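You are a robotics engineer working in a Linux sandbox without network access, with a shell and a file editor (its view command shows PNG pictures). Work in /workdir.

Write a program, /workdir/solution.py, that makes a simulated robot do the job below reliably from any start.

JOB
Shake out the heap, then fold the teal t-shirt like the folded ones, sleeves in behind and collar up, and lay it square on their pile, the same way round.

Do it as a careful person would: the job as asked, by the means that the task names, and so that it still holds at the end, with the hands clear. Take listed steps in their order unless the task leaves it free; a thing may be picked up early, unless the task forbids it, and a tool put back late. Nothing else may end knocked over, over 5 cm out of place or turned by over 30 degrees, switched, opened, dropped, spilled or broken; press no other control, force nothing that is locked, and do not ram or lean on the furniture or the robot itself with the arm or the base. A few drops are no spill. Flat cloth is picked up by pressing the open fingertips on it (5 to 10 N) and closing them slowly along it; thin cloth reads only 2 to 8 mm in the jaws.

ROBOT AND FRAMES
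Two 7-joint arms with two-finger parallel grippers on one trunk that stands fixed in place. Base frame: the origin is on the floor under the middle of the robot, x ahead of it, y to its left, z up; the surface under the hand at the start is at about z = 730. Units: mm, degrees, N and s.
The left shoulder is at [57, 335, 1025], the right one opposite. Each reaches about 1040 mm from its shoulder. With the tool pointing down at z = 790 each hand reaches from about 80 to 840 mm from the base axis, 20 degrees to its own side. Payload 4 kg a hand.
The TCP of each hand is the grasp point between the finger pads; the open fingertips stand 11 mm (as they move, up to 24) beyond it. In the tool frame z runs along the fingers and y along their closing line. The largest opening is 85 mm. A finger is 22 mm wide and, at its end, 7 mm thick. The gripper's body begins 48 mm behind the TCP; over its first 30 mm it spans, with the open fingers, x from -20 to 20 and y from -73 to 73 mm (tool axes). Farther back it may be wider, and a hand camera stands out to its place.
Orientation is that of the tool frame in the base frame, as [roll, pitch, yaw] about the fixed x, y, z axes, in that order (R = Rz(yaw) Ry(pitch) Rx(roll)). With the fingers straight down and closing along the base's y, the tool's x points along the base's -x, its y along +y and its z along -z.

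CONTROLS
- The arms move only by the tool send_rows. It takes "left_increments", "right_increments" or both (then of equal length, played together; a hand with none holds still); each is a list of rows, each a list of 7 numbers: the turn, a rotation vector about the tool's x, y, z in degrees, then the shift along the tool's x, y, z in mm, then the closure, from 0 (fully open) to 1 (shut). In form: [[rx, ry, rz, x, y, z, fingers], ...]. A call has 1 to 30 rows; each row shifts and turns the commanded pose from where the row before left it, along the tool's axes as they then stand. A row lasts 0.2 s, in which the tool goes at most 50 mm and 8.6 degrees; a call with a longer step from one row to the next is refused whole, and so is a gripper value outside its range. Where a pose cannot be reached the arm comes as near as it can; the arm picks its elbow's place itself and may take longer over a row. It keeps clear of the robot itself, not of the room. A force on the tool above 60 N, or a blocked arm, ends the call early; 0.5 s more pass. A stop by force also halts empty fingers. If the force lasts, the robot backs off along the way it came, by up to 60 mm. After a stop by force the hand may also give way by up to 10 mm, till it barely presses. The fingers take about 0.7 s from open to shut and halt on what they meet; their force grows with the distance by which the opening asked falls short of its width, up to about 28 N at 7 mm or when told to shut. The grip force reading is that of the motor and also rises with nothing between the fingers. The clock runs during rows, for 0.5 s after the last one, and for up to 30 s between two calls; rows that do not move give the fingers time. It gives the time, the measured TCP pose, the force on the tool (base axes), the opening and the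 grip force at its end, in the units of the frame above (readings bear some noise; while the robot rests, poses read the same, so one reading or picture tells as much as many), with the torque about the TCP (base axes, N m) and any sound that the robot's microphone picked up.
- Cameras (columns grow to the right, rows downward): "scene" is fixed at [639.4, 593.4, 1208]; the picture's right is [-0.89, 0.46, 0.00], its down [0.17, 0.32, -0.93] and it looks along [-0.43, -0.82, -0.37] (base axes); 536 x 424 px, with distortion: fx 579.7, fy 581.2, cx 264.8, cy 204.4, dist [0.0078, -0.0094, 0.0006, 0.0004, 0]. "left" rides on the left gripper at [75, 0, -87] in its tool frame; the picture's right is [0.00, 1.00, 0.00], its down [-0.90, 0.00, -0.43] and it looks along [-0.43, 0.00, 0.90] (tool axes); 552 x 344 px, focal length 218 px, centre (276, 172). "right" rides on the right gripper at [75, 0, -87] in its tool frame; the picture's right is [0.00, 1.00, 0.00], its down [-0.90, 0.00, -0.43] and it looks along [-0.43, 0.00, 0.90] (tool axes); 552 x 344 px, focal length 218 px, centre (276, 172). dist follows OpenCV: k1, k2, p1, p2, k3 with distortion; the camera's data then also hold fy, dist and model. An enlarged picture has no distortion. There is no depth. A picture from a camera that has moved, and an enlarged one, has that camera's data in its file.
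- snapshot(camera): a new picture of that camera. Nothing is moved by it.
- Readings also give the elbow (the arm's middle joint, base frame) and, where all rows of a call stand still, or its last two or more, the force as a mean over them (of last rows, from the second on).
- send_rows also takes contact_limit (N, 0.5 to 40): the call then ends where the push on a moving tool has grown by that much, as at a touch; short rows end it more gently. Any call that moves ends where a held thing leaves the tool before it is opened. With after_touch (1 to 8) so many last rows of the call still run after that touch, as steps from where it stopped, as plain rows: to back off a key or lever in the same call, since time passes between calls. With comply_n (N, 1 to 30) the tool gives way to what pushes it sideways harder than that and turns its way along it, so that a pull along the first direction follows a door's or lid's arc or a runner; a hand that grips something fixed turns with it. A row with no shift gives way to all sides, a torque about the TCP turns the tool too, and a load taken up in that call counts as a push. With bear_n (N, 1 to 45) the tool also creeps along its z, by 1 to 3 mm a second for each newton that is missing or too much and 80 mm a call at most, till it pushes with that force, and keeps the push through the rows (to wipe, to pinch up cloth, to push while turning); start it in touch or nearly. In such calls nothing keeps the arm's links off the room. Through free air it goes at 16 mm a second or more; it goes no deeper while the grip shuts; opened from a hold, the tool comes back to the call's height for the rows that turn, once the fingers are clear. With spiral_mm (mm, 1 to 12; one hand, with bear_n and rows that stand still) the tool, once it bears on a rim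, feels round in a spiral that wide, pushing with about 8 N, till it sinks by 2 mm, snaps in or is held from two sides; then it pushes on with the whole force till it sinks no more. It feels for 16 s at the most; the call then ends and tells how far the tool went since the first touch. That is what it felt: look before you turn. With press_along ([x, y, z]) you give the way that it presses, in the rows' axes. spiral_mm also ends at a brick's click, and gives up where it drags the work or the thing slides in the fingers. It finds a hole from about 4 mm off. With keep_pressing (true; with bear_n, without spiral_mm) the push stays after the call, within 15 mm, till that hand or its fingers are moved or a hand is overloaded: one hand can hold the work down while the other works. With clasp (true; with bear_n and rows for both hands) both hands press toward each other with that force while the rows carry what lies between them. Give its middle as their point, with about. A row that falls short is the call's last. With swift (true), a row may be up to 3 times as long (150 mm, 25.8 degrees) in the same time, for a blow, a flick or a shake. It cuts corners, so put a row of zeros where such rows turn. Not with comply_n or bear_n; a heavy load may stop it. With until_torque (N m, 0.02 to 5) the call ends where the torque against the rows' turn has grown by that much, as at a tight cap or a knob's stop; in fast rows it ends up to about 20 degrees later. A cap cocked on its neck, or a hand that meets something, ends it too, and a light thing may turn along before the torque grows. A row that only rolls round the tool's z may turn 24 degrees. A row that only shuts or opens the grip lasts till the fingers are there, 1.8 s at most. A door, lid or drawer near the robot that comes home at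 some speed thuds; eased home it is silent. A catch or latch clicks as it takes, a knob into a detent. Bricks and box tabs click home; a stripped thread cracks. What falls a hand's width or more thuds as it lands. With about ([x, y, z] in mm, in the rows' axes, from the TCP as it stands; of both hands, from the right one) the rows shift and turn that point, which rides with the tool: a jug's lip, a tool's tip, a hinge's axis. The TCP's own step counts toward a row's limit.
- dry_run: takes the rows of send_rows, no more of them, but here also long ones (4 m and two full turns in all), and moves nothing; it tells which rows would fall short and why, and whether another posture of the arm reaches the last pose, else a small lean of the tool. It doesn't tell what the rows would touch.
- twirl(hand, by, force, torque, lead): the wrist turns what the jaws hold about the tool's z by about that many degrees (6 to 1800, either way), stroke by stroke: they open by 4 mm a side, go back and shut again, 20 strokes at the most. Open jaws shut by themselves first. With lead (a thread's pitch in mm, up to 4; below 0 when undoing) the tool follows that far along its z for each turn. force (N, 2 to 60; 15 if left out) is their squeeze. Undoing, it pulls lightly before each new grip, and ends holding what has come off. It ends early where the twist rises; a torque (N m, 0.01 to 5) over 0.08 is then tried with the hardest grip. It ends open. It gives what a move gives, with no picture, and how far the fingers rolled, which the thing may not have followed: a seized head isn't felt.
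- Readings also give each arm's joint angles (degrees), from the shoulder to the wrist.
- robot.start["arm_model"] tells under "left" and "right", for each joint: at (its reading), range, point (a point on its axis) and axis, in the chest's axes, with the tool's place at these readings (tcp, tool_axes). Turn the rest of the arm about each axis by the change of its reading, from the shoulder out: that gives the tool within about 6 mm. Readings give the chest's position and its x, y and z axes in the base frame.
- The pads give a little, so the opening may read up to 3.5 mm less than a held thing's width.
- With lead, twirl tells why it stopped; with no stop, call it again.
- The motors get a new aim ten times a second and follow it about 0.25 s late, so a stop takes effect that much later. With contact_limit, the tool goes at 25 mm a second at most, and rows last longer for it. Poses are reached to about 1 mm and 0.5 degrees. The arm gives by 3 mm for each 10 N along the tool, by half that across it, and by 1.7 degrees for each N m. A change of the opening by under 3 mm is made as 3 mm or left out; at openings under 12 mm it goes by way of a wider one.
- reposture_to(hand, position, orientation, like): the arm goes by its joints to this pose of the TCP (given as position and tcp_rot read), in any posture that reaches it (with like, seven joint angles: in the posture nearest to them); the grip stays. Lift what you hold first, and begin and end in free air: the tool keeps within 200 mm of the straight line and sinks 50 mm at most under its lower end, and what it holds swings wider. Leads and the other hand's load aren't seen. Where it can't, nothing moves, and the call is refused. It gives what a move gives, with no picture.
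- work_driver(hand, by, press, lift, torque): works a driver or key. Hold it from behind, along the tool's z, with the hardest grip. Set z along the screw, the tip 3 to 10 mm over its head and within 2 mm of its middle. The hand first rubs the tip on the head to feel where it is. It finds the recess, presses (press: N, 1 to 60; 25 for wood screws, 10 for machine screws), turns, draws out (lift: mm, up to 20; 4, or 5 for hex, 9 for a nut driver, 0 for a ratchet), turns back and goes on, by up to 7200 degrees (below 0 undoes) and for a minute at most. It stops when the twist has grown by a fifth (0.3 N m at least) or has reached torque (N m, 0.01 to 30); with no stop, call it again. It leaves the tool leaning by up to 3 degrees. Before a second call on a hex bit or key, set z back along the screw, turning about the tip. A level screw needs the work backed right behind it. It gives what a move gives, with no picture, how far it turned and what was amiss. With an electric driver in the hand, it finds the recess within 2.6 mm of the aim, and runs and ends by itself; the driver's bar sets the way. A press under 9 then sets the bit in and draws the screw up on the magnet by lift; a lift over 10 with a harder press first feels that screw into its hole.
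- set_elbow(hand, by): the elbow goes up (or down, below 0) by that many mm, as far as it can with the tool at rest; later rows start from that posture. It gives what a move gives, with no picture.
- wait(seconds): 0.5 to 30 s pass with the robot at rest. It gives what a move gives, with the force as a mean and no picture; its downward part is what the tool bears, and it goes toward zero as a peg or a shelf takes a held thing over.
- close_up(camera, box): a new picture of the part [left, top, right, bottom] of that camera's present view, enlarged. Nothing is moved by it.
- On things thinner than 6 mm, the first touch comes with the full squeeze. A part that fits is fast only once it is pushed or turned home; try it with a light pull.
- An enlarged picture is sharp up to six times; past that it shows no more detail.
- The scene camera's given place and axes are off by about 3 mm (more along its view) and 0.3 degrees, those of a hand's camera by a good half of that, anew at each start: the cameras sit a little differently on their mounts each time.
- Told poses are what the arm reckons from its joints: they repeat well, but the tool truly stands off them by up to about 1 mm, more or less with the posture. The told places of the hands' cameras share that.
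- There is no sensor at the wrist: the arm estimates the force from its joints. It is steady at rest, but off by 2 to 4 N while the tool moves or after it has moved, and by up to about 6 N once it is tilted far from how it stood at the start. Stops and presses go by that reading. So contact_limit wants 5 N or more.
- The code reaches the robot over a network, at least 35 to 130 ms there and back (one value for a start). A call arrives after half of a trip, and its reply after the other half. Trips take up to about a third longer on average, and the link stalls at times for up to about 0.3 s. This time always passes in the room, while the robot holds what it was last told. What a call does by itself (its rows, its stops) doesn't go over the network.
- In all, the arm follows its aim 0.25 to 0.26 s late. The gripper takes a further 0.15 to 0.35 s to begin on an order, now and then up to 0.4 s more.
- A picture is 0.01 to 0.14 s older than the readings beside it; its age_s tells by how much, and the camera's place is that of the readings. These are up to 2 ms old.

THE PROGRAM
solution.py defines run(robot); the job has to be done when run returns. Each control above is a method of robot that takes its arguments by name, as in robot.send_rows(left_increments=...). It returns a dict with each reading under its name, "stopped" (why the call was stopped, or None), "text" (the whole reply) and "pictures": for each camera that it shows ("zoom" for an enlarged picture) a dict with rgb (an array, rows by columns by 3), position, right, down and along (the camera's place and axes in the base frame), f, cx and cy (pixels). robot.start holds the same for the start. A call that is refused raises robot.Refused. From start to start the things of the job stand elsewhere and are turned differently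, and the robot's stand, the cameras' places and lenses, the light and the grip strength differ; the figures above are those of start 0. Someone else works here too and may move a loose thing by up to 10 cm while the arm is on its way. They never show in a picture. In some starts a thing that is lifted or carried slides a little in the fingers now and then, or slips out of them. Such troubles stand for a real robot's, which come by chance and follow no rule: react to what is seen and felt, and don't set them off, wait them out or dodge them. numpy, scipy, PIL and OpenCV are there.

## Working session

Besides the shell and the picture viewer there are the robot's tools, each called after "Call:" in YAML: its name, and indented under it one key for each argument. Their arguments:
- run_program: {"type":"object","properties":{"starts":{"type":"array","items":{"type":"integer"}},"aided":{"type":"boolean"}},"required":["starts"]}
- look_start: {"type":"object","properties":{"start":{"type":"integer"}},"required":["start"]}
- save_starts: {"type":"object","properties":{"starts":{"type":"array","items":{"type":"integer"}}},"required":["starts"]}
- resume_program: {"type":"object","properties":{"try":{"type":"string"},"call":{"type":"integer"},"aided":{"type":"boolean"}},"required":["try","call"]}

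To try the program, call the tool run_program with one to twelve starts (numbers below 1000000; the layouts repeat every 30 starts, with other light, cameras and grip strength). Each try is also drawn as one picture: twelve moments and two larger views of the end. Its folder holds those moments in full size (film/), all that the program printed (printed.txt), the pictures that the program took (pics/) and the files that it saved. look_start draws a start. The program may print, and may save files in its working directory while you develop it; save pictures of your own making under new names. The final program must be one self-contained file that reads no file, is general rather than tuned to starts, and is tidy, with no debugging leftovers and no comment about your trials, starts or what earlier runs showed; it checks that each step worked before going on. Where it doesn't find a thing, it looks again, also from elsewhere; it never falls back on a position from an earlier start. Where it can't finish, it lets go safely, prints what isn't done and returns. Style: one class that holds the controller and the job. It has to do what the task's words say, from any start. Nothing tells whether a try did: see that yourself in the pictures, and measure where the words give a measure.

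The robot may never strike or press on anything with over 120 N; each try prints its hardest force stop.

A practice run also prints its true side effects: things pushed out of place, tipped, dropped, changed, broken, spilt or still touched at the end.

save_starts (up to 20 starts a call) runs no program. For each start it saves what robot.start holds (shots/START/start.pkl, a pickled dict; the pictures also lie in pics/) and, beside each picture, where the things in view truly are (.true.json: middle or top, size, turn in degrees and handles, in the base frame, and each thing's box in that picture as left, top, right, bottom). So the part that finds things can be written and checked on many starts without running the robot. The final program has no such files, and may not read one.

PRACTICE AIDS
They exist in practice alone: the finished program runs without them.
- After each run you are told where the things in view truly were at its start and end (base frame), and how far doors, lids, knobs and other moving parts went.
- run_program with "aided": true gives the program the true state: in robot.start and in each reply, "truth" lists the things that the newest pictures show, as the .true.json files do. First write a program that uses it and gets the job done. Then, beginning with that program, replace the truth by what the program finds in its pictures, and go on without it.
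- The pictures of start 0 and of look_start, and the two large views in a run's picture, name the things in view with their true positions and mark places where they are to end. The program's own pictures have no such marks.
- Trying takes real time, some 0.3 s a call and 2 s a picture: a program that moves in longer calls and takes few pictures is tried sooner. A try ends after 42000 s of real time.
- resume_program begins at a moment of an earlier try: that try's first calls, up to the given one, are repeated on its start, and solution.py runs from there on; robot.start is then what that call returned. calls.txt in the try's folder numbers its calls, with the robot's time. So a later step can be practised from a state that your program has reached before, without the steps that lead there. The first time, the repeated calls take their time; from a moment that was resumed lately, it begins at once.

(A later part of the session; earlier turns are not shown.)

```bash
        for pad in (7 + 0.5j * JAW, 7 - 0.5j * JAW, -7 + 0.5j * JAW, -7 - 0.5j * JAW):
            spots = spots[sample(self.distance, spots + pad * toward(yaw)) < -3]
        if not len(spots):
            raise RuntimeError("there is no cloth to pinch")
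        return spots[np.argmin(np.abs(spots - place))], yaw

    def choose_turns(self, stops):
        """Half turns of the hands that suit wrists and cameras at all stops, each of (place, yaw) by hand."""
        hands = list(stops[0])

        def strain(turns):
            rolls, worst = [], 0.0
            for stop in stops:
                cameras = []
                for hand, turn in zip(hands, turns):
                    place, yaw = stop[hand]
                    cameras.append(place + 75 * toward(yaw + turn))
                    rolls.append(abs(yaw + turn - heading(self.outward(hand, place))))
                    worst = max(worst, rolls[-1], -270 - cameras[-1].imag)
                if len(cameras) == 2:
                    worst = max(worst, 245 - abs(cameras[0] - cameras[1]))
            return max(worst, 130) + 0.1 * np.mean(rolls)

        return dict(zip(hands, min((180.0 * (np.array(turns) - 3) for turns in np.ndindex(*[7] * len(hands))), key=strain)))

    def pinch(self, grips, line=0.0, later=(), floor=TABLE):
        """Presses the open fingertips on the cloth and shuts them. grips: (place, yaw) by hand.

        later holds (middle, line, span) of the poses that the pair of hands will pass.
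        """
        stops = [grips] + [{hand: (middle + SIDE[hand] * span / 2 * toward(turned), grips[hand][1] + turned - line) for hand in grips}
                           for middle, turned, span in later]
        turns, above, down = self.choose_turns(stops), {}, {}
        for hand, (place, yaw) in grips.items():
            yaw, tilt = self.level_grip(hand, place, yaw + turns[hand])
            place -= 24 * np.radians(1) * tilt
            above[hand] = self.pose(hand, place, floor + 170, yaw, tilt, JAW)
            down[hand] = self.pose(hand, place, floor + TOUCH + 9, yaw, tilt, JAW)
        self.glide(above)
        self.glide(down, speed=300)
        self.send()
        self.settle()
        for step, opening in enumerate((JAW, JAW, JAW, JAW - 8, JAW - 16, JAW - 24, 0, 0)):
            self.glide({hand: self.pose(hand, flat(self.aim[hand]) + 0.2 * (-1) ** step, tilt=flat(down[hand][4:6]), opening=opening)
                        for hand in grips}, ease=False)
        self.twist.update({hand: down[hand][3] - line for hand in grips})
        self.send(list(grips), bear_n=8)
        self.settle()

    def release(self, sweep=0j):
        """Queues opening the fingers, brushing them along by sweep and lifting them off the cloth."""
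        hands, self.twist = list(self.twist), {}
        self.pause(1)
        for hand in hands:
            self.aim[hand] = np.r_[self.aim[hand][:6], JAW]
        for shift, rise in ((0j, 1), (0j, 1), (0j, 1), (sweep, 4)):
            self.glide({hand: self.pose(hand, flat(self.aim[hand]) + shift, self.aim[hand][2] + rise) for hand in hands}, speed=150, ease=False)
        self.glide({hand: self.pose(hand, z=self.aim[hand][2] + 130) for hand in hands}, speed=400, ease=False)

    def put_down(self):
        """Lowers whatever is still held to the table and lets go of it."""
        self.queue = []
        hands, self.twist = list(self.twist), {}
        self.settle()
        self.glide({hand: self.pose(hand, z=PILE_TOP + 90) for hand in hands if self.aim[hand][2] > PILE_TOP + 90}, speed=400)
        self.twist = dict.fromkeys(hands or HANDS)
        self.release()

    # ------------------------------------------------------------------ seeing

    def look_pose(self, hand):
        place = 400 + 150j * SIDE[hand]
        out = self.outward(hand, place)
        return self.pose(hand, place, 1340, heading(out), 25 * unit(out), 85)

    def look(self, hands=HANDS, z=TABLE + 3):
        """Raises the hands, takes their pictures and finds the shirt in them."""
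        self.glide({hand: self.look_pose(hand) for hand in hands})
        self.send()
        for hand in hands:
            if np.linalg.norm(self.joints(hand, self.aim[hand])[2] - self.state[hand + "_elbow"]) > 45:
                self.state = self.robot.set_elbow(hand=hand, by=100)
        self.pictures = [self.robot.snapshot(camera=hand)["pictures"][hand] for hand in hands]
        self.find_shirt(z)

    def colours(self, z):
        """Maps, at a height, of where all cameras see the shirt's teal, the pile's purple and a print."""
        fingers = [FINGERS_IN_VIEW, FINGERS_IN_VIEW * [-1, 1] + [552, 0]]
        clear = cv2.fillPoly(np.ones(self.pictures[0]["rgb"].shape[:2], np.float32), fingers, 0)
        shares = np.full((3, *GRID.shape), np.inf)
        for picture in self.pictures:
            rays = np.dstack([GRID.real, GRID.imag, np.full(GRID.shape, z)]) - picture["position"]
            depth = np.maximum(rays @ picture["along"], 1)
            pixels = np.float32(np.dstack([picture[centre] - 0.5 + picture["f"] * (rays @ picture[axis]) / depth
                                           for centre, axis in (("cx", "right"), ("cy", "down"))]))
            seen = cv2.remap(clear, pixels, None, cv2.INTER_LINEAR) > 0.99
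            rgb = cv2.GaussianBlur(cv2.remap(np.float32(picture["rgb"]), pixels, None, cv2.INTER_LINEAR), (0, 0), 1)
            brightness = rgb.sum(2)
            table = seen & (brightness > np.percentile(brightness[seen], 55))
            red, green, blue = np.moveaxis(rgb / np.median(rgb[table], 0), 2, 0)
            contrast = np.array([(green - red) / 0.085, (blue - green) / 0.14, (red - blue) / 0.25])
            shares = np.where(seen, np.minimum(shares, contrast), shares)
        return np.isfinite(shares) & (shares > 1)

    def find_shirt(self, z):
        teal, purple, ink = self.colours(z)
        teal = ndimage.binary_opening(teal)
        if teal.sum() * CELL ** 2 < 8000:
            raise RuntimeError("the shirt is not in view")
        labels = ndimage.label(ink)[0]
        rims = [np.bincount(labels[ndimage.binary_dilation(cloth, iterations=6)], minlength=labels.max() + 1) for cloth in (teal, purple)]
        self.ink = ink & (rims[0] > rims[1])[labels]
        self.shirt = ndimage.binary_fill_holes(largest(ndimage.binary_closing(teal | self.ink, iterations=4)))
        self.distance = signed_distance(self.shirt)

    def find_pile(self):
        """Updates the placement of the pile's top shirt, unless too little of it shows."""
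        top = ndimage.binary_fill_holes(largest(ndimage.binary_opening(self.colours(PILE_TOP - 6)[1], iterations=2)))
        if top.sum() * CELL ** 2 > 1.6 * HALF_WIDTH * LENGTH:
            self.pile = self.fit(signed_distance(top), outline(-HALF_WIDTH + 2, HALF_WIDTH - 2, CREASE + 4))

    @staticmethod
    def refine(distance, shape, placement):
        """Draws an outline onto the nearest edges. Gives its placement and the length that then matches."""
        (points, normals), (origin, axis) = shape, placement
        for reach in (24, 18, 14, 10, 8, 6, 6, 6):
            places = origin + axis * points
            gaps, ways = sample(distance, places), slope(distance, places)
            weights = np.exp(-(gaps / reach) ** 2 / 2) * (dot(ways, axis * normals) > 0.85)
            rates = np.c_[ways.real, ways.imag, dot(ways, 1j * axis * points) / 300]
            step = -np.linalg.solve(rates.T @ (weights[:, None] * rates) + 0.5 * np.eye(3), rates.T @ (weights * gaps))
            origin, axis = origin + flat(step), axis * np.exp(1j * step[2] / 300)
        return (origin, axis), 6 * weights.sum()

    def fit(self, distance, shape):
        """The placement at which an outline follows most of a region's edge and leaves least of it out."""
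        edge = GRID[np.abs(distance) < 1][::3]
        points, normals = shape[0][::2], shape[1][::2]
        middle, turns = edge.mean(), heading(slope(distance, edge)[:, None] / normals)
        votes = np.zeros((90, 120, 120), np.float32)
        for change in (-2, -1, 0, 1, 2):
            turn = (np.round(turns / 4).astype(int) + change) % 90
            origin = (edge[:, None] - toward(4 * turn) * points - middle) / 10 + 60.5 + 60.5j
            np.add.at(votes, (turn, *(np.clip(part, 0, 119).astype(int) for part in (origin.real, origin.imag))), 1)
        votes = ndimage.gaussian_filter(votes, (0.5, 0.9, 0.9), mode="wrap")
        peaks = np.argwhere((votes == ndimage.maximum_filter(votes, 5, mode="wrap")) & (votes > 0))
        results = []
        for turn, row, column in peaks[np.argsort(-votes[tuple(peaks.T)])[:30]]:
            (origin, axis), matched = self.refine(distance, shape, (middle + 10 * complex(row - 60, column - 60), toward(4 * turn)))
            left_out = ((distance < -6) & ~enclosed(origin + axis * points)).sum() * CELL ** 2
            results.append((matched - left_out / 50, (origin, axis)))
        return max(results, key=lambda result: result[0])[1]

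    def on_shirt(self, places):
        return self.placement[0] + self.placement[1] * places

    def cloth(self, placement):
        """The places that the shirt covers, counted as on a shirt at this placement."""
        return (GRID[self.shirt] - placement[0]) / placement[1]

    def misfit(self, shape):
        """By how much the shirt falls short of each point of an outline, and how far it sticks out of it."""
        places = self.on_shirt(shape[0])
        return sample(self.distance, places), signed_distance(enclosed(places))[self.shirt].max()

    def face_up(self):
        return (self.ink & (np.abs(GRID - self.on_shirt(PRINT)) < 85)).sum() * CELL ** 2 > 3000

    def edge_at(self, side, start, end):
        """How far from its middle line the shirt ends on one side, at every 20 mm along it."""
        cloth = self.cloth(self.placement)
        bands = (side * cloth.imag[np.abs(cloth.real - along) < 4] for along in np.arange(start, end, 20))
        return np.array([band.max(initial=0) for band in bands])

    # ------------------------------------------------------------------ shaking out

    def hang_and_trail(self, end_z):
        """Lifts the shirt in the right hand, shakes it and draws it out on the table. Gives its loose tip."""
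        top, end = 720 + 110j, 300 - 380j
        self.glide({RIGHT: self.pose(RIGHT, z=TABLE + 200)},
                   {RIGHT: self.pose(RIGHT, top, 1520, heading(self.outward(RIGHT, top)))}, speed=500)
        for shift, z in ((-70j, 1450), (0, 1520), (-70j, 1450), (0, 1520)):
            self.glide({RIGHT: self.pose(RIGHT, top + shift, z)}, ease=False)
        self.pause(1)
        self.glide({RIGHT: self.pose(RIGHT, end, end_z, heading(self.outward(RIGHT, end)))}, speed=400)
        self.look([LEFT])
        cloth = GRID[self.shirt]
        return cloth[np.argmax(dot(cloth, top - end))], heading(top - end)

    def lay_by_diagonal(self):
        """Finds two opposite corners by hanging the shirt twice from its lowest tip, and lays it down by them."""
        cloth = GRID[self.shirt & (np.abs(self.outward(RIGHT, GRID) - 0) < 830) & (GRID.real > 240)]
        if not len(cloth):
            raise RuntimeError("the shirt is out of reach")
        tip = cloth[np.argmax(np.abs(cloth - cloth.mean()))]
        inward = unit(cloth.mean() - tip)
        self.pinch({RIGHT: self.grip_near(RIGHT, tip + 30 * inward, heading(inward))})
        tip, way = self.hang_and_trail(TABLE + 110)
        self.release()
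        self.pinch({RIGHT: self.grip_near(RIGHT, tip, way)})
        tip, way = self.hang_and_trail(TABLE + 250)
        self.pinch({LEFT: self.grip_near(LEFT, tip, way)}, way, [(450 + 0j, 110, 700)])
        self.twist[RIGHT] = 90.0 * np.sign(self.aim[RIGHT][3] - way + 1e-3)
        self.hang_and_lay(380 - 85j, 110, 440, 790)

    def hang_and_lay(self, middle, line, drop, longest):
        """Lifts the shirt in both hands, pulls it taut, shakes it and lays it down toward the robot."""
        span = np.linalg.norm(self.position(LEFT) - self.position(RIGHT))
        away, top = toward(line - 90), TABLE + TOUCH + drop + 15
        start = middle + away * min(drop + 50, 620)
        self.carry(start - 90 * away, line, span, top)
        self.send()
        self.settle()
        self.glide(self.pair(start - 90 * away, line, max(longest, span + 20), top), speed=50, ease=False)
        self.send(contact_limit=6)
        span = self.held_line()[2]
        for back, dip in ((180, 50), (70, 0), (180, 50)):
            self.glide(self.pair(start - back * away, line, span, top - dip), ease=False)
        self.glide(self.pair(start, line, span, top), speed=450, ease=False)
        self.pause(1)
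        self.glide(self.pair(middle + 30 * away, line, span, TABLE + TOUCH + 25), self.pair(middle, line, span, TABLE + TOUCH + 12), speed=400)
        self.release()

    def carry(self, middle, line, span, z):
        """Queues lifting the pair of hands and swinging them round to a pose."""
        start, (middle0, line0, span0) = dict(self.aim), self.held_line()
        stops = []
        for share in np.linspace(0, 1, 9)[1:]:
            across = share ** 1.5
            stop = self.pair(middle0 + across * (middle - middle0), line0 + across * (line - line0), span0 + share * (span - span0), z)
            for hand, pose in stop.items():
                pose[2] += (1 - share) * (start[hand][2] - z)
                pose[3] += (1 - share) * (start[hand][3] - line0 - self.twist[hand])
            stops.append(stop)
        self.glide(*stops, speed=500)

    def corner(self, corner):
        """The tip of the cloth that stands for a corner of the fitted outline, and how far off it lies."""
        place = self.on_shirt(corner)
        cloth = GRID[self.shirt]
        tip = cloth[np.argmax(dot(cloth - place, self.placement[1] * unit(corner + 80)) - 0.3 * np.abs(cloth - place))]
        return tip, abs(tip - place)

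    def lay_by_corners(self):
        """Lays the shirt open by two neighbouring corners, if two show; best by one side, collar to the left."""
        corners = {(kind, side): self.corner(on_side(kind, side)) for kind in (HEM, CUFF) for side in (1, -1)}
        options = []
        for right, (right_tip, right_off) in corners.items():
            for left, (left_tip, left_off) in corners.items():
                line = 90 + wrap(heading(left_tip - right_tip) - 90)
                if (right[0] == left[0]) == (right[1] == left[1]) or max(right_off, left_off) > 130 or abs(line - 90) > 115:
                    continue
                if abs(left_tip - right_tip) > 280 and self.reaches({LEFT: left_tip, RIGHT: right_tip}):
                    cost = {(HEM, CUFF): 0, (HEM, HEM): 150, (CUFF, CUFF): 200, (CUFF, HEM): 300}[right[0], left[0]]
                    options.append((cost + right_off + left_off + 60 * (self.face_up() != (right[1] > 0)), right, left, line))
        if not options:
            return False
        _, right, left, line = min(options, key=lambda option: option[0])
        middle, turned, drop, longest = {(HEM, CUFF): (290 - 172j, 100, 645, 500), (CUFF, HEM): (290 - 90j, 80, 645, 500),
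                                         (HEM, HEM): (260 - 140j, 90, 630, 470), (CUFF, CUFF): (320 - 100j, 90, 480, 700)}[right[0], left[0]]
        grips = {hand: self.grip_near(hand, corners[key][0], line) for hand, key in ((LEFT, left), (RIGHT, right))}
        self.pinch(grips, line, [(middle, turned, longest), (middle + drop, turned, longest)])
        self.hang_and_lay(middle, turned, drop, longest)
        return True

    def shake_out(self):
        """One step toward an open shirt. Gives the step to take next."""
        self.placement = self.fit(self.distance, outline())
        gaps, beyond = self.misfit(outline())
        if (np.abs(gaps) < 12).mean() > 0.25 and beyond < 200 and self.lay_by_corners():
            return self.fold_first_side
        self.lay_by_diagonal()
        return self.shake_out

    # ------------------------------------------------------------------ folding

    def fold_over(self, side, width):
        """Turns one side of the face-down shirt in, by its hem corner and its cuff, along a line at this width."""
        origin, axis = self.placement
        grips = {hand: self.grip_near(hand, self.on_shirt(on_side(corner, side)), heading(axis))
                 for hand, corner in ((RIGHT, HEM + 12 - 20j), (LEFT, CUFF - 8 - 28j))}
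        self.pinch(grips, heading(axis), [(self.on_shirt(-120), heading(axis), 460)])
        inward = -1j * side * axis
        travel = {hand: 2 * (dot(origin - place, inward) - width) - JAW / 2 - 6 for hand, (place, _) in grips.items()}
        self.glide(*({hand: self.pose(hand, grips[hand][0] + inward * travel[hand] * (1 - np.cos(angle)) / 2,
                                      TABLE + TOUCH + 14 * angle / np.pi + np.sin(angle) * (15 + 0.25 * travel[hand]))
                      for hand in HANDS} for angle in np.linspace(0, np.pi, 9)[1:]), speed=280)
        self.release(25 * inward)

    def fold_by_hanging(self):
        """Lifts the face-up shirt along its near fold line and lays it face down with that side on top."""
        line, middle = heading(self.placement[1]), 725 - 125j
        grips = {hand: self.grip_near(hand, self.on_shirt(along + 1j * (HALF_WIDTH + 3)), line) for hand, along in ((RIGHT, HEM.real), (LEFT, 240))}
        span, drop = abs(grips[LEFT][0] - grips[RIGHT][0]) + 8, HALF_WIDTH + CUFF.imag
        self.pinch(grips, line, [(middle - drop, 90, span), (middle, 90, span)])
        self.carry(middle - drop, 90, span, TABLE + TOUCH + drop)
        self.pause(2)
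        self.glide(self.pair(middle - 25, 90, span, TABLE + TOUCH + 22), self.pair(middle, 90, span, TABLE + TOUCH + 10), speed=350)
        self.release()

    def fold_first_side(self):
        self.placement = origin, axis = self.fit(self.distance, outline())
        gaps, beyond = self.misfit(outline())
        if (np.abs(gaps) < 15).mean() < 0.8 or gaps.max() > 45 or beyond > 30:
            return self.shake_out()
        if self.face_up():
            if not self.reaches({RIGHT: self.on_shirt(HEM.real + 1j * HALF_WIDTH), LEFT: self.on_shirt(240 + 1j * HALF_WIDTH)}) or axis.imag < -0.2:
                return self.shake_out()
            self.fold_by_hanging()
        else:
            if abs(heading(axis) - 88) > 15 or not 490 < origin.real < 620 or origin.imag > 0:
                return self.shake_out()
            self.fold_over(-1, HALF_WIDTH)
        return self.fold_second_side

    def fold_second_side(self):
        shape = outline(-HALF_WIDTH)
        self.placement = self.fit(self.distance, shape)
        self.placement = self.refine(self.distance, [part[shape[0].imag > 10 - HALF_WIDTH] for part in shape], self.placement)[0]
        gaps, beyond = self.misfit(shape)
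        if (np.abs(gaps) < 25).mean() < 0.85 or beyond > 45 or self.face_up() or self.placement[1].imag < 0.9:
            return self.fold_first_side()
        self.fold_over(1, (3 * HALF_WIDTH - np.median(self.edge_at(-1, -320, 200))) / 2)
        return self.fold_in_half

    def fold_in_half(self):
        shape = outline(-HALF_WIDTH, HALF_WIDTH)
        self.placement = self.refine(self.distance, shape, self.placement)[0]
        gaps, beyond = self.misfit(shape)
        if (np.abs(gaps) < 25).mean() < 0.85 or beyond > 45:
            return self.fold_second_side()
        axis = self.placement[1]
        line = heading(axis) - 90
        grips = {hand: self.grip_near(hand, self.on_shirt(250 - 1j * SIDE[hand] * (HALF_WIDTH - 22)), line) for hand in HANDS}
        middle, span = (grips[LEFT][0] + grips[RIGHT][0]) / 2, abs(grips[LEFT][0] - grips[RIGHT][0]) + 6
        held = dot(middle - self.placement[0], axis)
        slide = np.clip((70 - self.on_shirt(CREASE).imag) / axis.imag, 0, 300)
        end = self.on_shirt(2 * CREASE - held + slide + JAW / 2)
        top = middle + axis * (slide - 38)
        self.pinch(grips, line, [(top, line, span), (end, line, span)])
        self.glide(self.pair(middle - 15 * axis, line, span, TABLE + 110), self.pair(top, line, span, TABLE + 140), speed=280)
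        self.glide(*(self.pair(top + (end - top) * (1 - np.cos(angle)) / 2, line, span, TABLE + 140 - 88 * angle / np.pi + 90 * np.sin(angle))
                     for angle in np.linspace(0, np.pi, 9)[1:]), speed=300)
        self.release(-30 * axis)
        self.placement = (self.on_shirt(2 * CREASE + slide), -axis)
        return self.lay_on_pile

    def lay_on_pile(self):
        shape = outline(-HALF_WIDTH, HALF_WIDTH, CREASE)
        self.placement = self.refine(self.distance, shape, self.placement)[0]
        gaps, beyond = self.misfit(shape)
        if (np.abs(gaps) < 30).mean() < 0.8 or beyond > 60 or not self.face_up():
            return self.fold_in_half()
        axis = self.placement[1]
        line = heading(axis) + 90
        grips = {hand: self.grip_near(hand, self.on_shirt(CREASE - 20 + 1j * SIDE[hand] * (HALF_WIDTH - 30)), line) for hand in HANDS}
        middle, span = (grips[LEFT][0] + grips[RIGHT][0]) / 2, abs(grips[LEFT][0] - grips[RIGHT][0]) + 4
        origin, way = self.pile
        final = heading(way) + 90
        places = np.r_[middle, middle - 60 * axis, origin + way * (CREASE + np.array([346 - 110j, 226 - 10j, 116, 12]))]
        keys = np.c_[places.real, places.imag, [line, line, final - 40, final - 8, final, final],
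                     [TABLE + 50, TABLE + 130, PILE_TOP + 130, PILE_TOP + 130, PILE_TOP + 110, PILE_TOP + TOUCH + 18]]
        walked = np.r_[0, np.cumsum(np.abs(np.diff(places)))]
        path = PchipInterpolator(walked, keys)(np.linspace(0, walked[-1], 25))
        self.pinch(grips, line, [(flat(key), key[2], span) for key in path[::6]])
        self.glide(*(self.pair(flat(key), key[2], span, key[3]) for key in path), speed=220)
        self.release()
        self.placement = self.pile
        return self.check_pile

    def check_pile(self):
        self.find_shirt(PILE_TOP + 8)
        return None

    # ------------------------------------------------------------------ the job

    def work(self):
        step, trouble = self.lay_heap_out, "it ran out of tries"
        for _ in range(MOST_STEPS):
            try:
                self.look()
                self.find_pile()
                step = step()
            except (RuntimeError, self.robot.Refused) as error:
                trouble = str(error)
                self.put_down()
            if step is None:
                return
        self.send()
        print(f"The shirt is not folded on the pile: {trouble}.")

    def lay_heap_out(self):
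        self.lay_by_diagonal()
        return self.shake_out


MOST_STEPS = 12


def run(robot):
    ShirtFolder(robot).work()
E
cat > src/dev.py <<'E'


class Dev(ShirtFolder):
    folder = "."

    def __init__(self, robot):
        import time
        self.t0, self.count, self.truth = time.time(), 0, None
        self.file = open(self.folder + "/log.txt", "a")
        super().__init__(robot)
        for name in ("lay_by_diagonal", "hang_and_trail", "hang_and_lay", "fold_over", "fold_by_hanging", "shake_out", "fold_first_side",
                     "fold_second_side", "fold_in_half", "lay_on_pile", "check_pile", "put_down", "pinch", "lay_by_corners"):
            if hasattr(self, name):
                setattr(self, name, self.traced(name, getattr(self, name)))

    def log(self, *a):
        import time
        with np.printoptions(precision=0, suppress=True, linewidth=400):
            print(f"[{time.time() - self.t0:5.0f} c{self.state['clock']:6.1f}]", *a, file=self.file, flush=True)

    def traced(self, name, method):
        def call(*a, **k):
            import re
            self.log(">>", name, re.sub(r"np\.\w+|\.\d+", "", str(a)) if a else "")
            try:
                return method(*a, **k)
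            except Exception as error:
                self.log("XX", name, repr(error))
                raise
        return call

    def send(self, *a, **k):
        rows = len(self.queue)
        try:
            super().send(*a, **k)
        finally:
            r = self.state
            self.log(f"sent {rows}", k or "", *[f"| {h[0]} {np.array(r[h + '_position'])} e{np.array(r[h + '_position']) - self.aim[h][:3]} F{np.array(r[h + '_wrist_force'])} w{r[h + '_grip_width']} g{r[h + '_finger_force']} q{np.array(r[h + '_joint angles'])} el{np.array(r[h + '_elbow']) - self.joints(h, self.aim[h])[2]}" for h in HANDS])
            for line in r["text"].split("\n"):
                if line.strip() and not line.startswith(("left_", "right_", "chest", "clock")) and "allow" not in line:
                    self.log("     !!", line)

    def look(self, *a, **k):
        super().look(*a, **k)
        self.count += 1
        self.fresh = True
        self.dump()

    def misfit(self, shape):
        gaps, beyond = super().misfit(shape)
        self.log(f"   misfit {np.round(self.placement[0])} {heading(self.placement[1]):.0f} within12 {(np.abs(gaps) < 12).mean():.2f} within25 {(np.abs(gaps) < 25).mean():.2f} max {gaps.max():.0f} beyond {beyond:.0f} up {self.face_up()}")
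        self.dump(self.on_shirt(shape[0]))
        return gaps, beyond

    def grip_near(self, *a):
        place, yaw = super().grip_near(*a)
        for pad in (0.5j * JAW, -0.5j * JAW):
            ends = [tuple(int(v) for v in cell(place + (pad + e) * toward(yaw))[::-1]) for e in (11, -11)]
            cv2.line(self.image, *ends, (0, 0, 255) if a[0] == RIGHT else (255, 80, 0), 2)
        self.write()
        return place, yaw

    def dump(self, points=(), z=TABLE + 3):
        total, weight = 0, 1e-6
        clear = cv2.fillPoly(np.ones((344, 552), np.float32), [FINGERS_IN_VIEW, FINGERS_IN_VIEW * [-1, 1] + [552, 0]], 0)
        for p in self.pictures:
            rays = np.dstack([GRID.real, GRID.imag, np.full(GRID.shape, z)]) - p["position"]
            depth = np.maximum(rays @ p["along"], 1)
            px = np.float32(np.dstack([p[c] - 0.5 + p["f"] * (rays @ p[a]) / depth for c, a in (("cx", "right"), ("cy", "down"))]))
            w = (cv2.remap(clear, px, None, cv2.INTER_LINEAR) > 0.99) * (600 / np.linalg.norm(rays, axis=2)) ** 30
            rgb = cv2.remap(np.float32(p["rgb"]), px, None, cv2.INTER_CUBIC)
            total, weight = total + w[..., None] * rgb * 225 / np.percentile(rgb, 80, axis=(0, 1)), weight + w[..., None]
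        self.image = np.ascontiguousarray(np.clip(total / weight, 0, 255).astype(np.uint8)[:, :, ::-1])
        for row, column in cell(np.asarray(points, complex)).T:
            if 0 <= row < GRID.shape[0] - 1 and 0 <= column < GRID.shape[1] - 1:
                self.image[int(row + 0.5), int(column + 0.5)] = (0, 0, 255)
        self.write()

    def write(self):
        cv2.imwrite(f"{self.folder}/dbg_{self.count:02d}.png", self.image[::-1, ::-1])


def run(robot):
    Dev(robot).work()
E
cat > sim/go.py <<'E'
import sys, os, shutil, time, traceback
os.environ['OMP_NUM_THREADS']=os.environ['OPENBLAS_NUM_THREADS']='1'
from robot import *
cv2.setNumThreads(1)
G={}; exec(compile(open('/workdir/src/main.py').read(),'/workdir/src/main.py','exec'),G); exec(compile(open('/workdir/src/dev.py').read(),'dev','exec'),G)
def episode(n,film=False,prep=None,**kw):
    d=f'/workdir/tmp/sim/{n}'; shutil.rmtree(d,ignore_errors=True); os.makedirs(d); G['Dev'].folder=d
    r=Robot(n,out=film or None,**kw); s=G['Dev'](r); t=time.time(); note=r.note; r.note=lambda m:(s.log('   ##',m),r.warn.append(m))
    try: (prep or (lambda r,s:s.work()))(r,s)
    except Exception: traceback.print_exc()
    print(n,r.judge(),f'{time.time()-t:.0f}s',[w[:60] for w in r.warn][:6],flush=True)
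    if film: r.save_film(d+'/film.png')
    return r,s
if __name__=='__main__':
    for n in eval(sys.argv[1]): episode(n,**eval(sys.argv[2] if len(sys.argv)>2 else '{}'))
E
cd sim; (timeout 500 python3 go.py "[0,2]" > ../tmp/o0 2>&1 &  timeout 500 python3 go.py "[1,3]" > ../tmp/o1 2>&1; wait); cat ../tmp/o0 ../tmp/o1; cut -c1-200 ../tmp/sim/0/log.txt
```

```text
The shirt is not folded on the pile: the right hand is empty.
0 {'ok': False, 'edges': [-110.0, -15.0, -592.0, -484.0], 'neck': [108.0, -525.0], 'up': -0.46, 'top': 0.53, 'wob': 0, 'zmax': 786, 't': 359, 'awake': 293, 'calls': 104} 385s ['right upper WALL [  57. -334. 1025.] [ 193. -449. 1406.]', 'right upper WALL [  58. -335. 1025.] [ 388. -457. 1255.]', 'right upper WALL [  57. -335. 1025.] [ 337. -492. 1298.]', 'right upper WALL [  55. -330. 1025.] [  49. -505. 1407.]', 'SELF left cam right fore 5 at [ 400.  150. 1340.] [ 337.   1', 'right upper WALL [  57. -334. 1025.] [ 214. -454. 1396.]']
Traceback (most recent call last):
  File "/workdir/sim/go.py", line 9, in episode
    try: (prep or (lambda r,s:s.work()))(r,s)
         ~~~~~~~~~~~~~~~~~~~~~~~~~~~~~~~^^^^^
  File "/workdir/sim/go.py", line 9, in <lambda>
    try: (prep or (lambda r,s:s.work()))(r,s)
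                              ~~~~~~^^
  File "/workdir/src/main.py", line 639, in work
    step = step()
  File "dev", line 26, in call
  File "/workdir/src/main.py", line 561, in fold_first_side
    return self.shake_out()
           ~~~~~~~~~~~~~~^^
  File "dev", line 26, in call
  File "/workdir/src/main.py", line 526, in shake_out
    if (np.abs(gaps) < 12).mean() > 0.25 and beyond < 200 and self.lay_by_corners():
                                                              ~~~~~~~~~~~~~~~~~~~^^
  File "dev", line 26, in call
  File "/workdir/src/main.py", line 518, in lay_by_corners
    self.pinch(grips, line, [(middle, turned, longest), (middle + drop, turned, longest)])
    ~~~~~~~~~~^^^^^^^^^^^^^^^^^^^^^^^^^^^^^^^^^^^^^^^^^^^^^^^^^^^^^^^^^^^^^^^^^^^^^^^^^^^^
  File "dev", line 26, in call
  File "/workdir/src/main.py", line 303, in pinch
    self.send(list(grips), bear_n=8)
    ~~~~~~~~~^^^^^^^^^^^^^^^^^^^^^^^
  File "dev", line 35, in send
  File "/workdir/src/main.py", line 225, in send
    self.state = self.robot.send_rows(**rows, **options)
                 ~~~~~~~~~~~~~~~~~~~~^^^^^^^^^^^^^^^^^^^
  File "/workdir/sim/robot.py", line 144, in send_rows
    assert not other and not(swift and bear_n),other
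           ^^^^^^^^^^^^^^^^^^^^^^^^^^^^^^^^^^^
AssertionError: {}
2 {'ok': False, 'edges': [-79.0, 222.0, -763.0, -433.0], 'neck': [52.0, -317.0], 'up': 0.81, 'top': 0.97, 'wob': 3, 'zmax': 768, 't': 105, 'awake': 68, 'calls': 32} 36s ['right upper WALL [  58. -335. 1025.] [ 329. -450. 1326.]', 'right upper WALL [  58. -335. 1025.] [ 311. -470. 1333.]', 'right upper WALL [  55. -328. 1025.] [ -10. -454. 1421.]', 'left SHORT 48 7 at [800.  20. 937.] q [175. -69.  98.  49.  ']
The shirt is not folded on the pile: it ran out of tries.
1 {'ok': False, 'edges': [-34.0, 41.0, -643.0, -316.0], 'neck': [148.0, -619.0], 'up': -0.99, 'top': 0.65, 'wob': 119, 'zmax': 807, 't': 345, 'awake': 249, 'calls': 104} 142s ['right upper WALL [  58. -335. 1025.] [ 333. -456. 1319.]', "push {'left': np.float64(39.45477360806658), 'right': 0}", 'right cam WALL [ 668. -476. 1440.] [ 706. -475. 1500.]', 'right cam WALL [ 588. -480. 1420.] [ 642. -480. 1465.]', 'right upper WALL [  57. -334. 1025.] [ 198. -450. 1404.]', 'right upper WALL [  58. -335. 1025.] [ 387. -453. 1260.]']
The shirt is not folded on the pile: the left hand is empty.
3 {'ok': False, 'edges': [-23.0, 281.0, -808.0, -449.0], 'neck': [131.0, -364.0], 'up': 1.0, 'top': 1.0, 'wob': 0, 'zmax': 783, 't': 177, 'awake': 87, 'calls': 55} 54s ['SELF left finger right fore 9 at [ 400.  150. 1340.] [317.  ', 'right upper WALL [  58. -335. 1025.] [ 332. -449. 1324.]', 'right upper WALL [  58. -335. 1025.] [ 326. -475. 1317.]', 'right upper WALL [  55. -332. 1025.] [ 116. -482. 1413.]', 'right upper WALL [  56. -334. 1025.] [ 247. -508. 1357.]', 'right upper WALL [  56. -334. 1025.] [ 213. -511. 1373.]']
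[    0 c   2.4] sent 9  | l [ 400.  150. 1340.] e[0. 0. 0.] F[-0.3  1.8 -0.4] w85.0 g0.0 q[-32.4   0.7 -59.9  55.9   0.2  98.8   1.1] el[-0.10398223  1.13130237 -0.39505454] | r [ 400. -150. 1340.] e[
[    1 c   2.4] >> lay_by_diagonal 
[    1 c   2.4] >> pinch ({'right': ((328-8j), (11))},)
[    1 c   5.1] sent 9  | l [ 400.  150. 1340.] e[0. 0. 0.] F[-0.1  0.5 -2.7] w85.0 g0.0 q[-32.4   0.7 -59.9  55.9   0.2  98.8   1.1] el[-0.10398223  1.13130237 -0.39505454] | r [327.9  -8.1 764. ] e[
[    3 c   7.4] sent 8 {'bear_n': 8} | l [ 400.  150. 1340.] e[0. 0. 0.] F[0.1 0.9 1.1] w85.0 g0.0 q[-32.4   0.7 -59.9  55.9   0.2  98.8   1.1] el[-0.10398223  1.13130237 -0.39505454] | r [327.9  -8.1
[    3 c   7.4] >> hang_and_trail (840,)
[   14 c  13.8] sent 29  | l [ 400.  150. 1340.] e[0. 0. 0.] F[2.7 0.5 2. ] w85.0 g0.0 q[-32.4   0.7 -59.9  55.9   0.2  98.8   1. ] el[-0.10398223  1.13130237 -0.39505454] | r [ 300.1 -380.   840. ] e
[   14 c  13.8] >> pinch ({'right': ((510-150j), (49))},)
[   20 c  17.6] sent 15  | l [ 400.  150. 1340.] e[0. 0. 0.] F[ 0.4 -0.7  0.9] w85.0 g0.0 q[-32.4   0.7 -59.9  55.9   0.2  98.8   1.1] el[-0.10398223  1.13130237 -0.39505454] | r [ 509.9 -149.9  764. 
[   22 c  19.8] sent 8 {'bear_n': 8} | l [ 400.  150. 1340.] e[0. 0. 0.] F[-0.3 -1.  -0.1] w85.0 g0.0 q[-32.4   0.7 -59.9  55.9   0.2  98.8   1.1] el[-0.10398223  1.13130237 -0.39505454] | r [ 509.9 -
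[   22 c  19.8] >> hang_and_trail (980,)
[   33 c  26.1] sent 28  | l [ 400.  150. 1340.] e[0. 0. 0.] F[-0.4  1.  -1. ] w85.0 g0.0 q[-32.4   0.7 -59.9  55.9   0.2  98.8   1. ] el[-0.00398223  1.13130237 -0.39505454] | r [ 300.1 -380.   980. 
[   34 c  26.1] >> pinch ({'left': ((576-162j), (87))}, (49), [((450+0j), 110, 700)])
[   37 c  28.8] sent 10  | l [ 576.  -161.5  764. ] e[-0.0166759   0.02835785  0.        ] F[0.3 1.8 1. ] w40.0 g0.0 q[ 33.6  79.4 -53.6  29.   52.2  82.   35.4] el[ 55.93602653  52.48380249 -28.31392
[   40 c  31.1] sent 8 {'bear_n': 8} | l [ 576.  -161.7  756.7] e[ 0.  -0.2 -7.3] F[-0.1  0.4  6.3] w5.5 g20.0 q[ 33.5  79.4 -53.6  29.1  52.2  82.   35.4] el[ 56.04569133  52.56750237 -28.28099914] |
[   40 c  31.1] >> hang_and_lay ((380-85j), 110, 440, 790)
[   41 c  31.1]    ## right upper WALL [  57. -334. 1025.] [ 193. -449. 1406.]
[   44 c  33.5] sent 9  | l [ 684.2  247.3 1210.3] e[-0.40588915 -0.32395779  0.3       ] F[-0.8  1.5 -3.1] w5.5 g20.0 q[ -4.6  41.7 -55.5  26.5  43.4 101.7  12.4] el[ 25.13717951  60.40640934 -17.794
[   50 c  39.1] sent 19 {'contact_limit': 6} | l [ 640.7  367.5 1210.1] e[0. 0. 0.] F[ 3.2 -5.7 -0.8] w5.5 g20.0 q[-17.6  39.8 -56.8  29.1  41.3 108.1  22.1] el[ 15.23659294  69.75593502 -20.51178938]
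[   54 c  39.1]    ## right upper WALL [  58. -335. 1025.] [ 388. -457. 1255.]
[   60 c  46.8] sent 32  | l [ 400.  150. 1340.] e[0. 0. 0.] F[-1.5  1.5  0.9] w85.0 g0.0 q[-49.3   3.6 -82.9  55.7   5.5  98.9  -2.3] el[ 9.79601777 16.73130237 -0.89505454] | r [ 400.  -150.1 1340. 
[   61 c  46.8] >> shake_out 
[   61 c  46.8]    misfit (214-61j) 146 within12 0.29 within25 0.33 max 263 beyond 56 up False
[   62 c  46.8] >> lay_by_corners 
[   62 c  46.8] >> pinch ({'left': ((290+200j), (139)), 'right': ((616-84j), (139))}, (139), [((290-172j), 100, 500), ((935-172j), 100, 500)])
[   62 c  49.9] sent 11  | l [289.7 200.  764. ] e[-0.3  0.   0. ] F[-0.6  2.  -1.5] w40.0 g0.0 q[-127.8  -35.6 -142.6  139.4  -62.7   23.4   81.3] el[ -48.52010219 -101.07075624  -19.29920961] | r [6
[   64 c  52.1] sent 8 {'bear_n': 8} | l [289.7 200.  761.1] e[ 0.   0.  -2.9] F[-3.3  0.4  8.6] w8.5 g20.0 q[-127.6  -35.8 -142.3  139.2  -62.1   23.7   80.7] el[ -49.16816904 -102.04261787  -19.7503
[   64 c  52.1] >> hang_and_lay ((290-172j), 100, 645, 500)
[   68 c  54.8] sent 10  | l [ 773.8  133.1 1415.4] e[-0.59812004  0.10989557  0.4       ] F[-1.9  0.7 -3.1] w8.5 g20.0 q[-153.9  -32.5 -129.3   26.5  -45.9   67.3   77.5] el[ -3.14622423 -62.66456344
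[   70 c  56.7] sent 4 {'contact_limit': 6} | l [ 768.5  166.2 1415. ] e[-0.03606468 -0.03547242  0.        ] F[ 1.1 -2.4 -4.6] w8.5 g20.0 q[-156.2  -31.7 -129.    26.1  -45.3   70.1   79.5] el[  0.73
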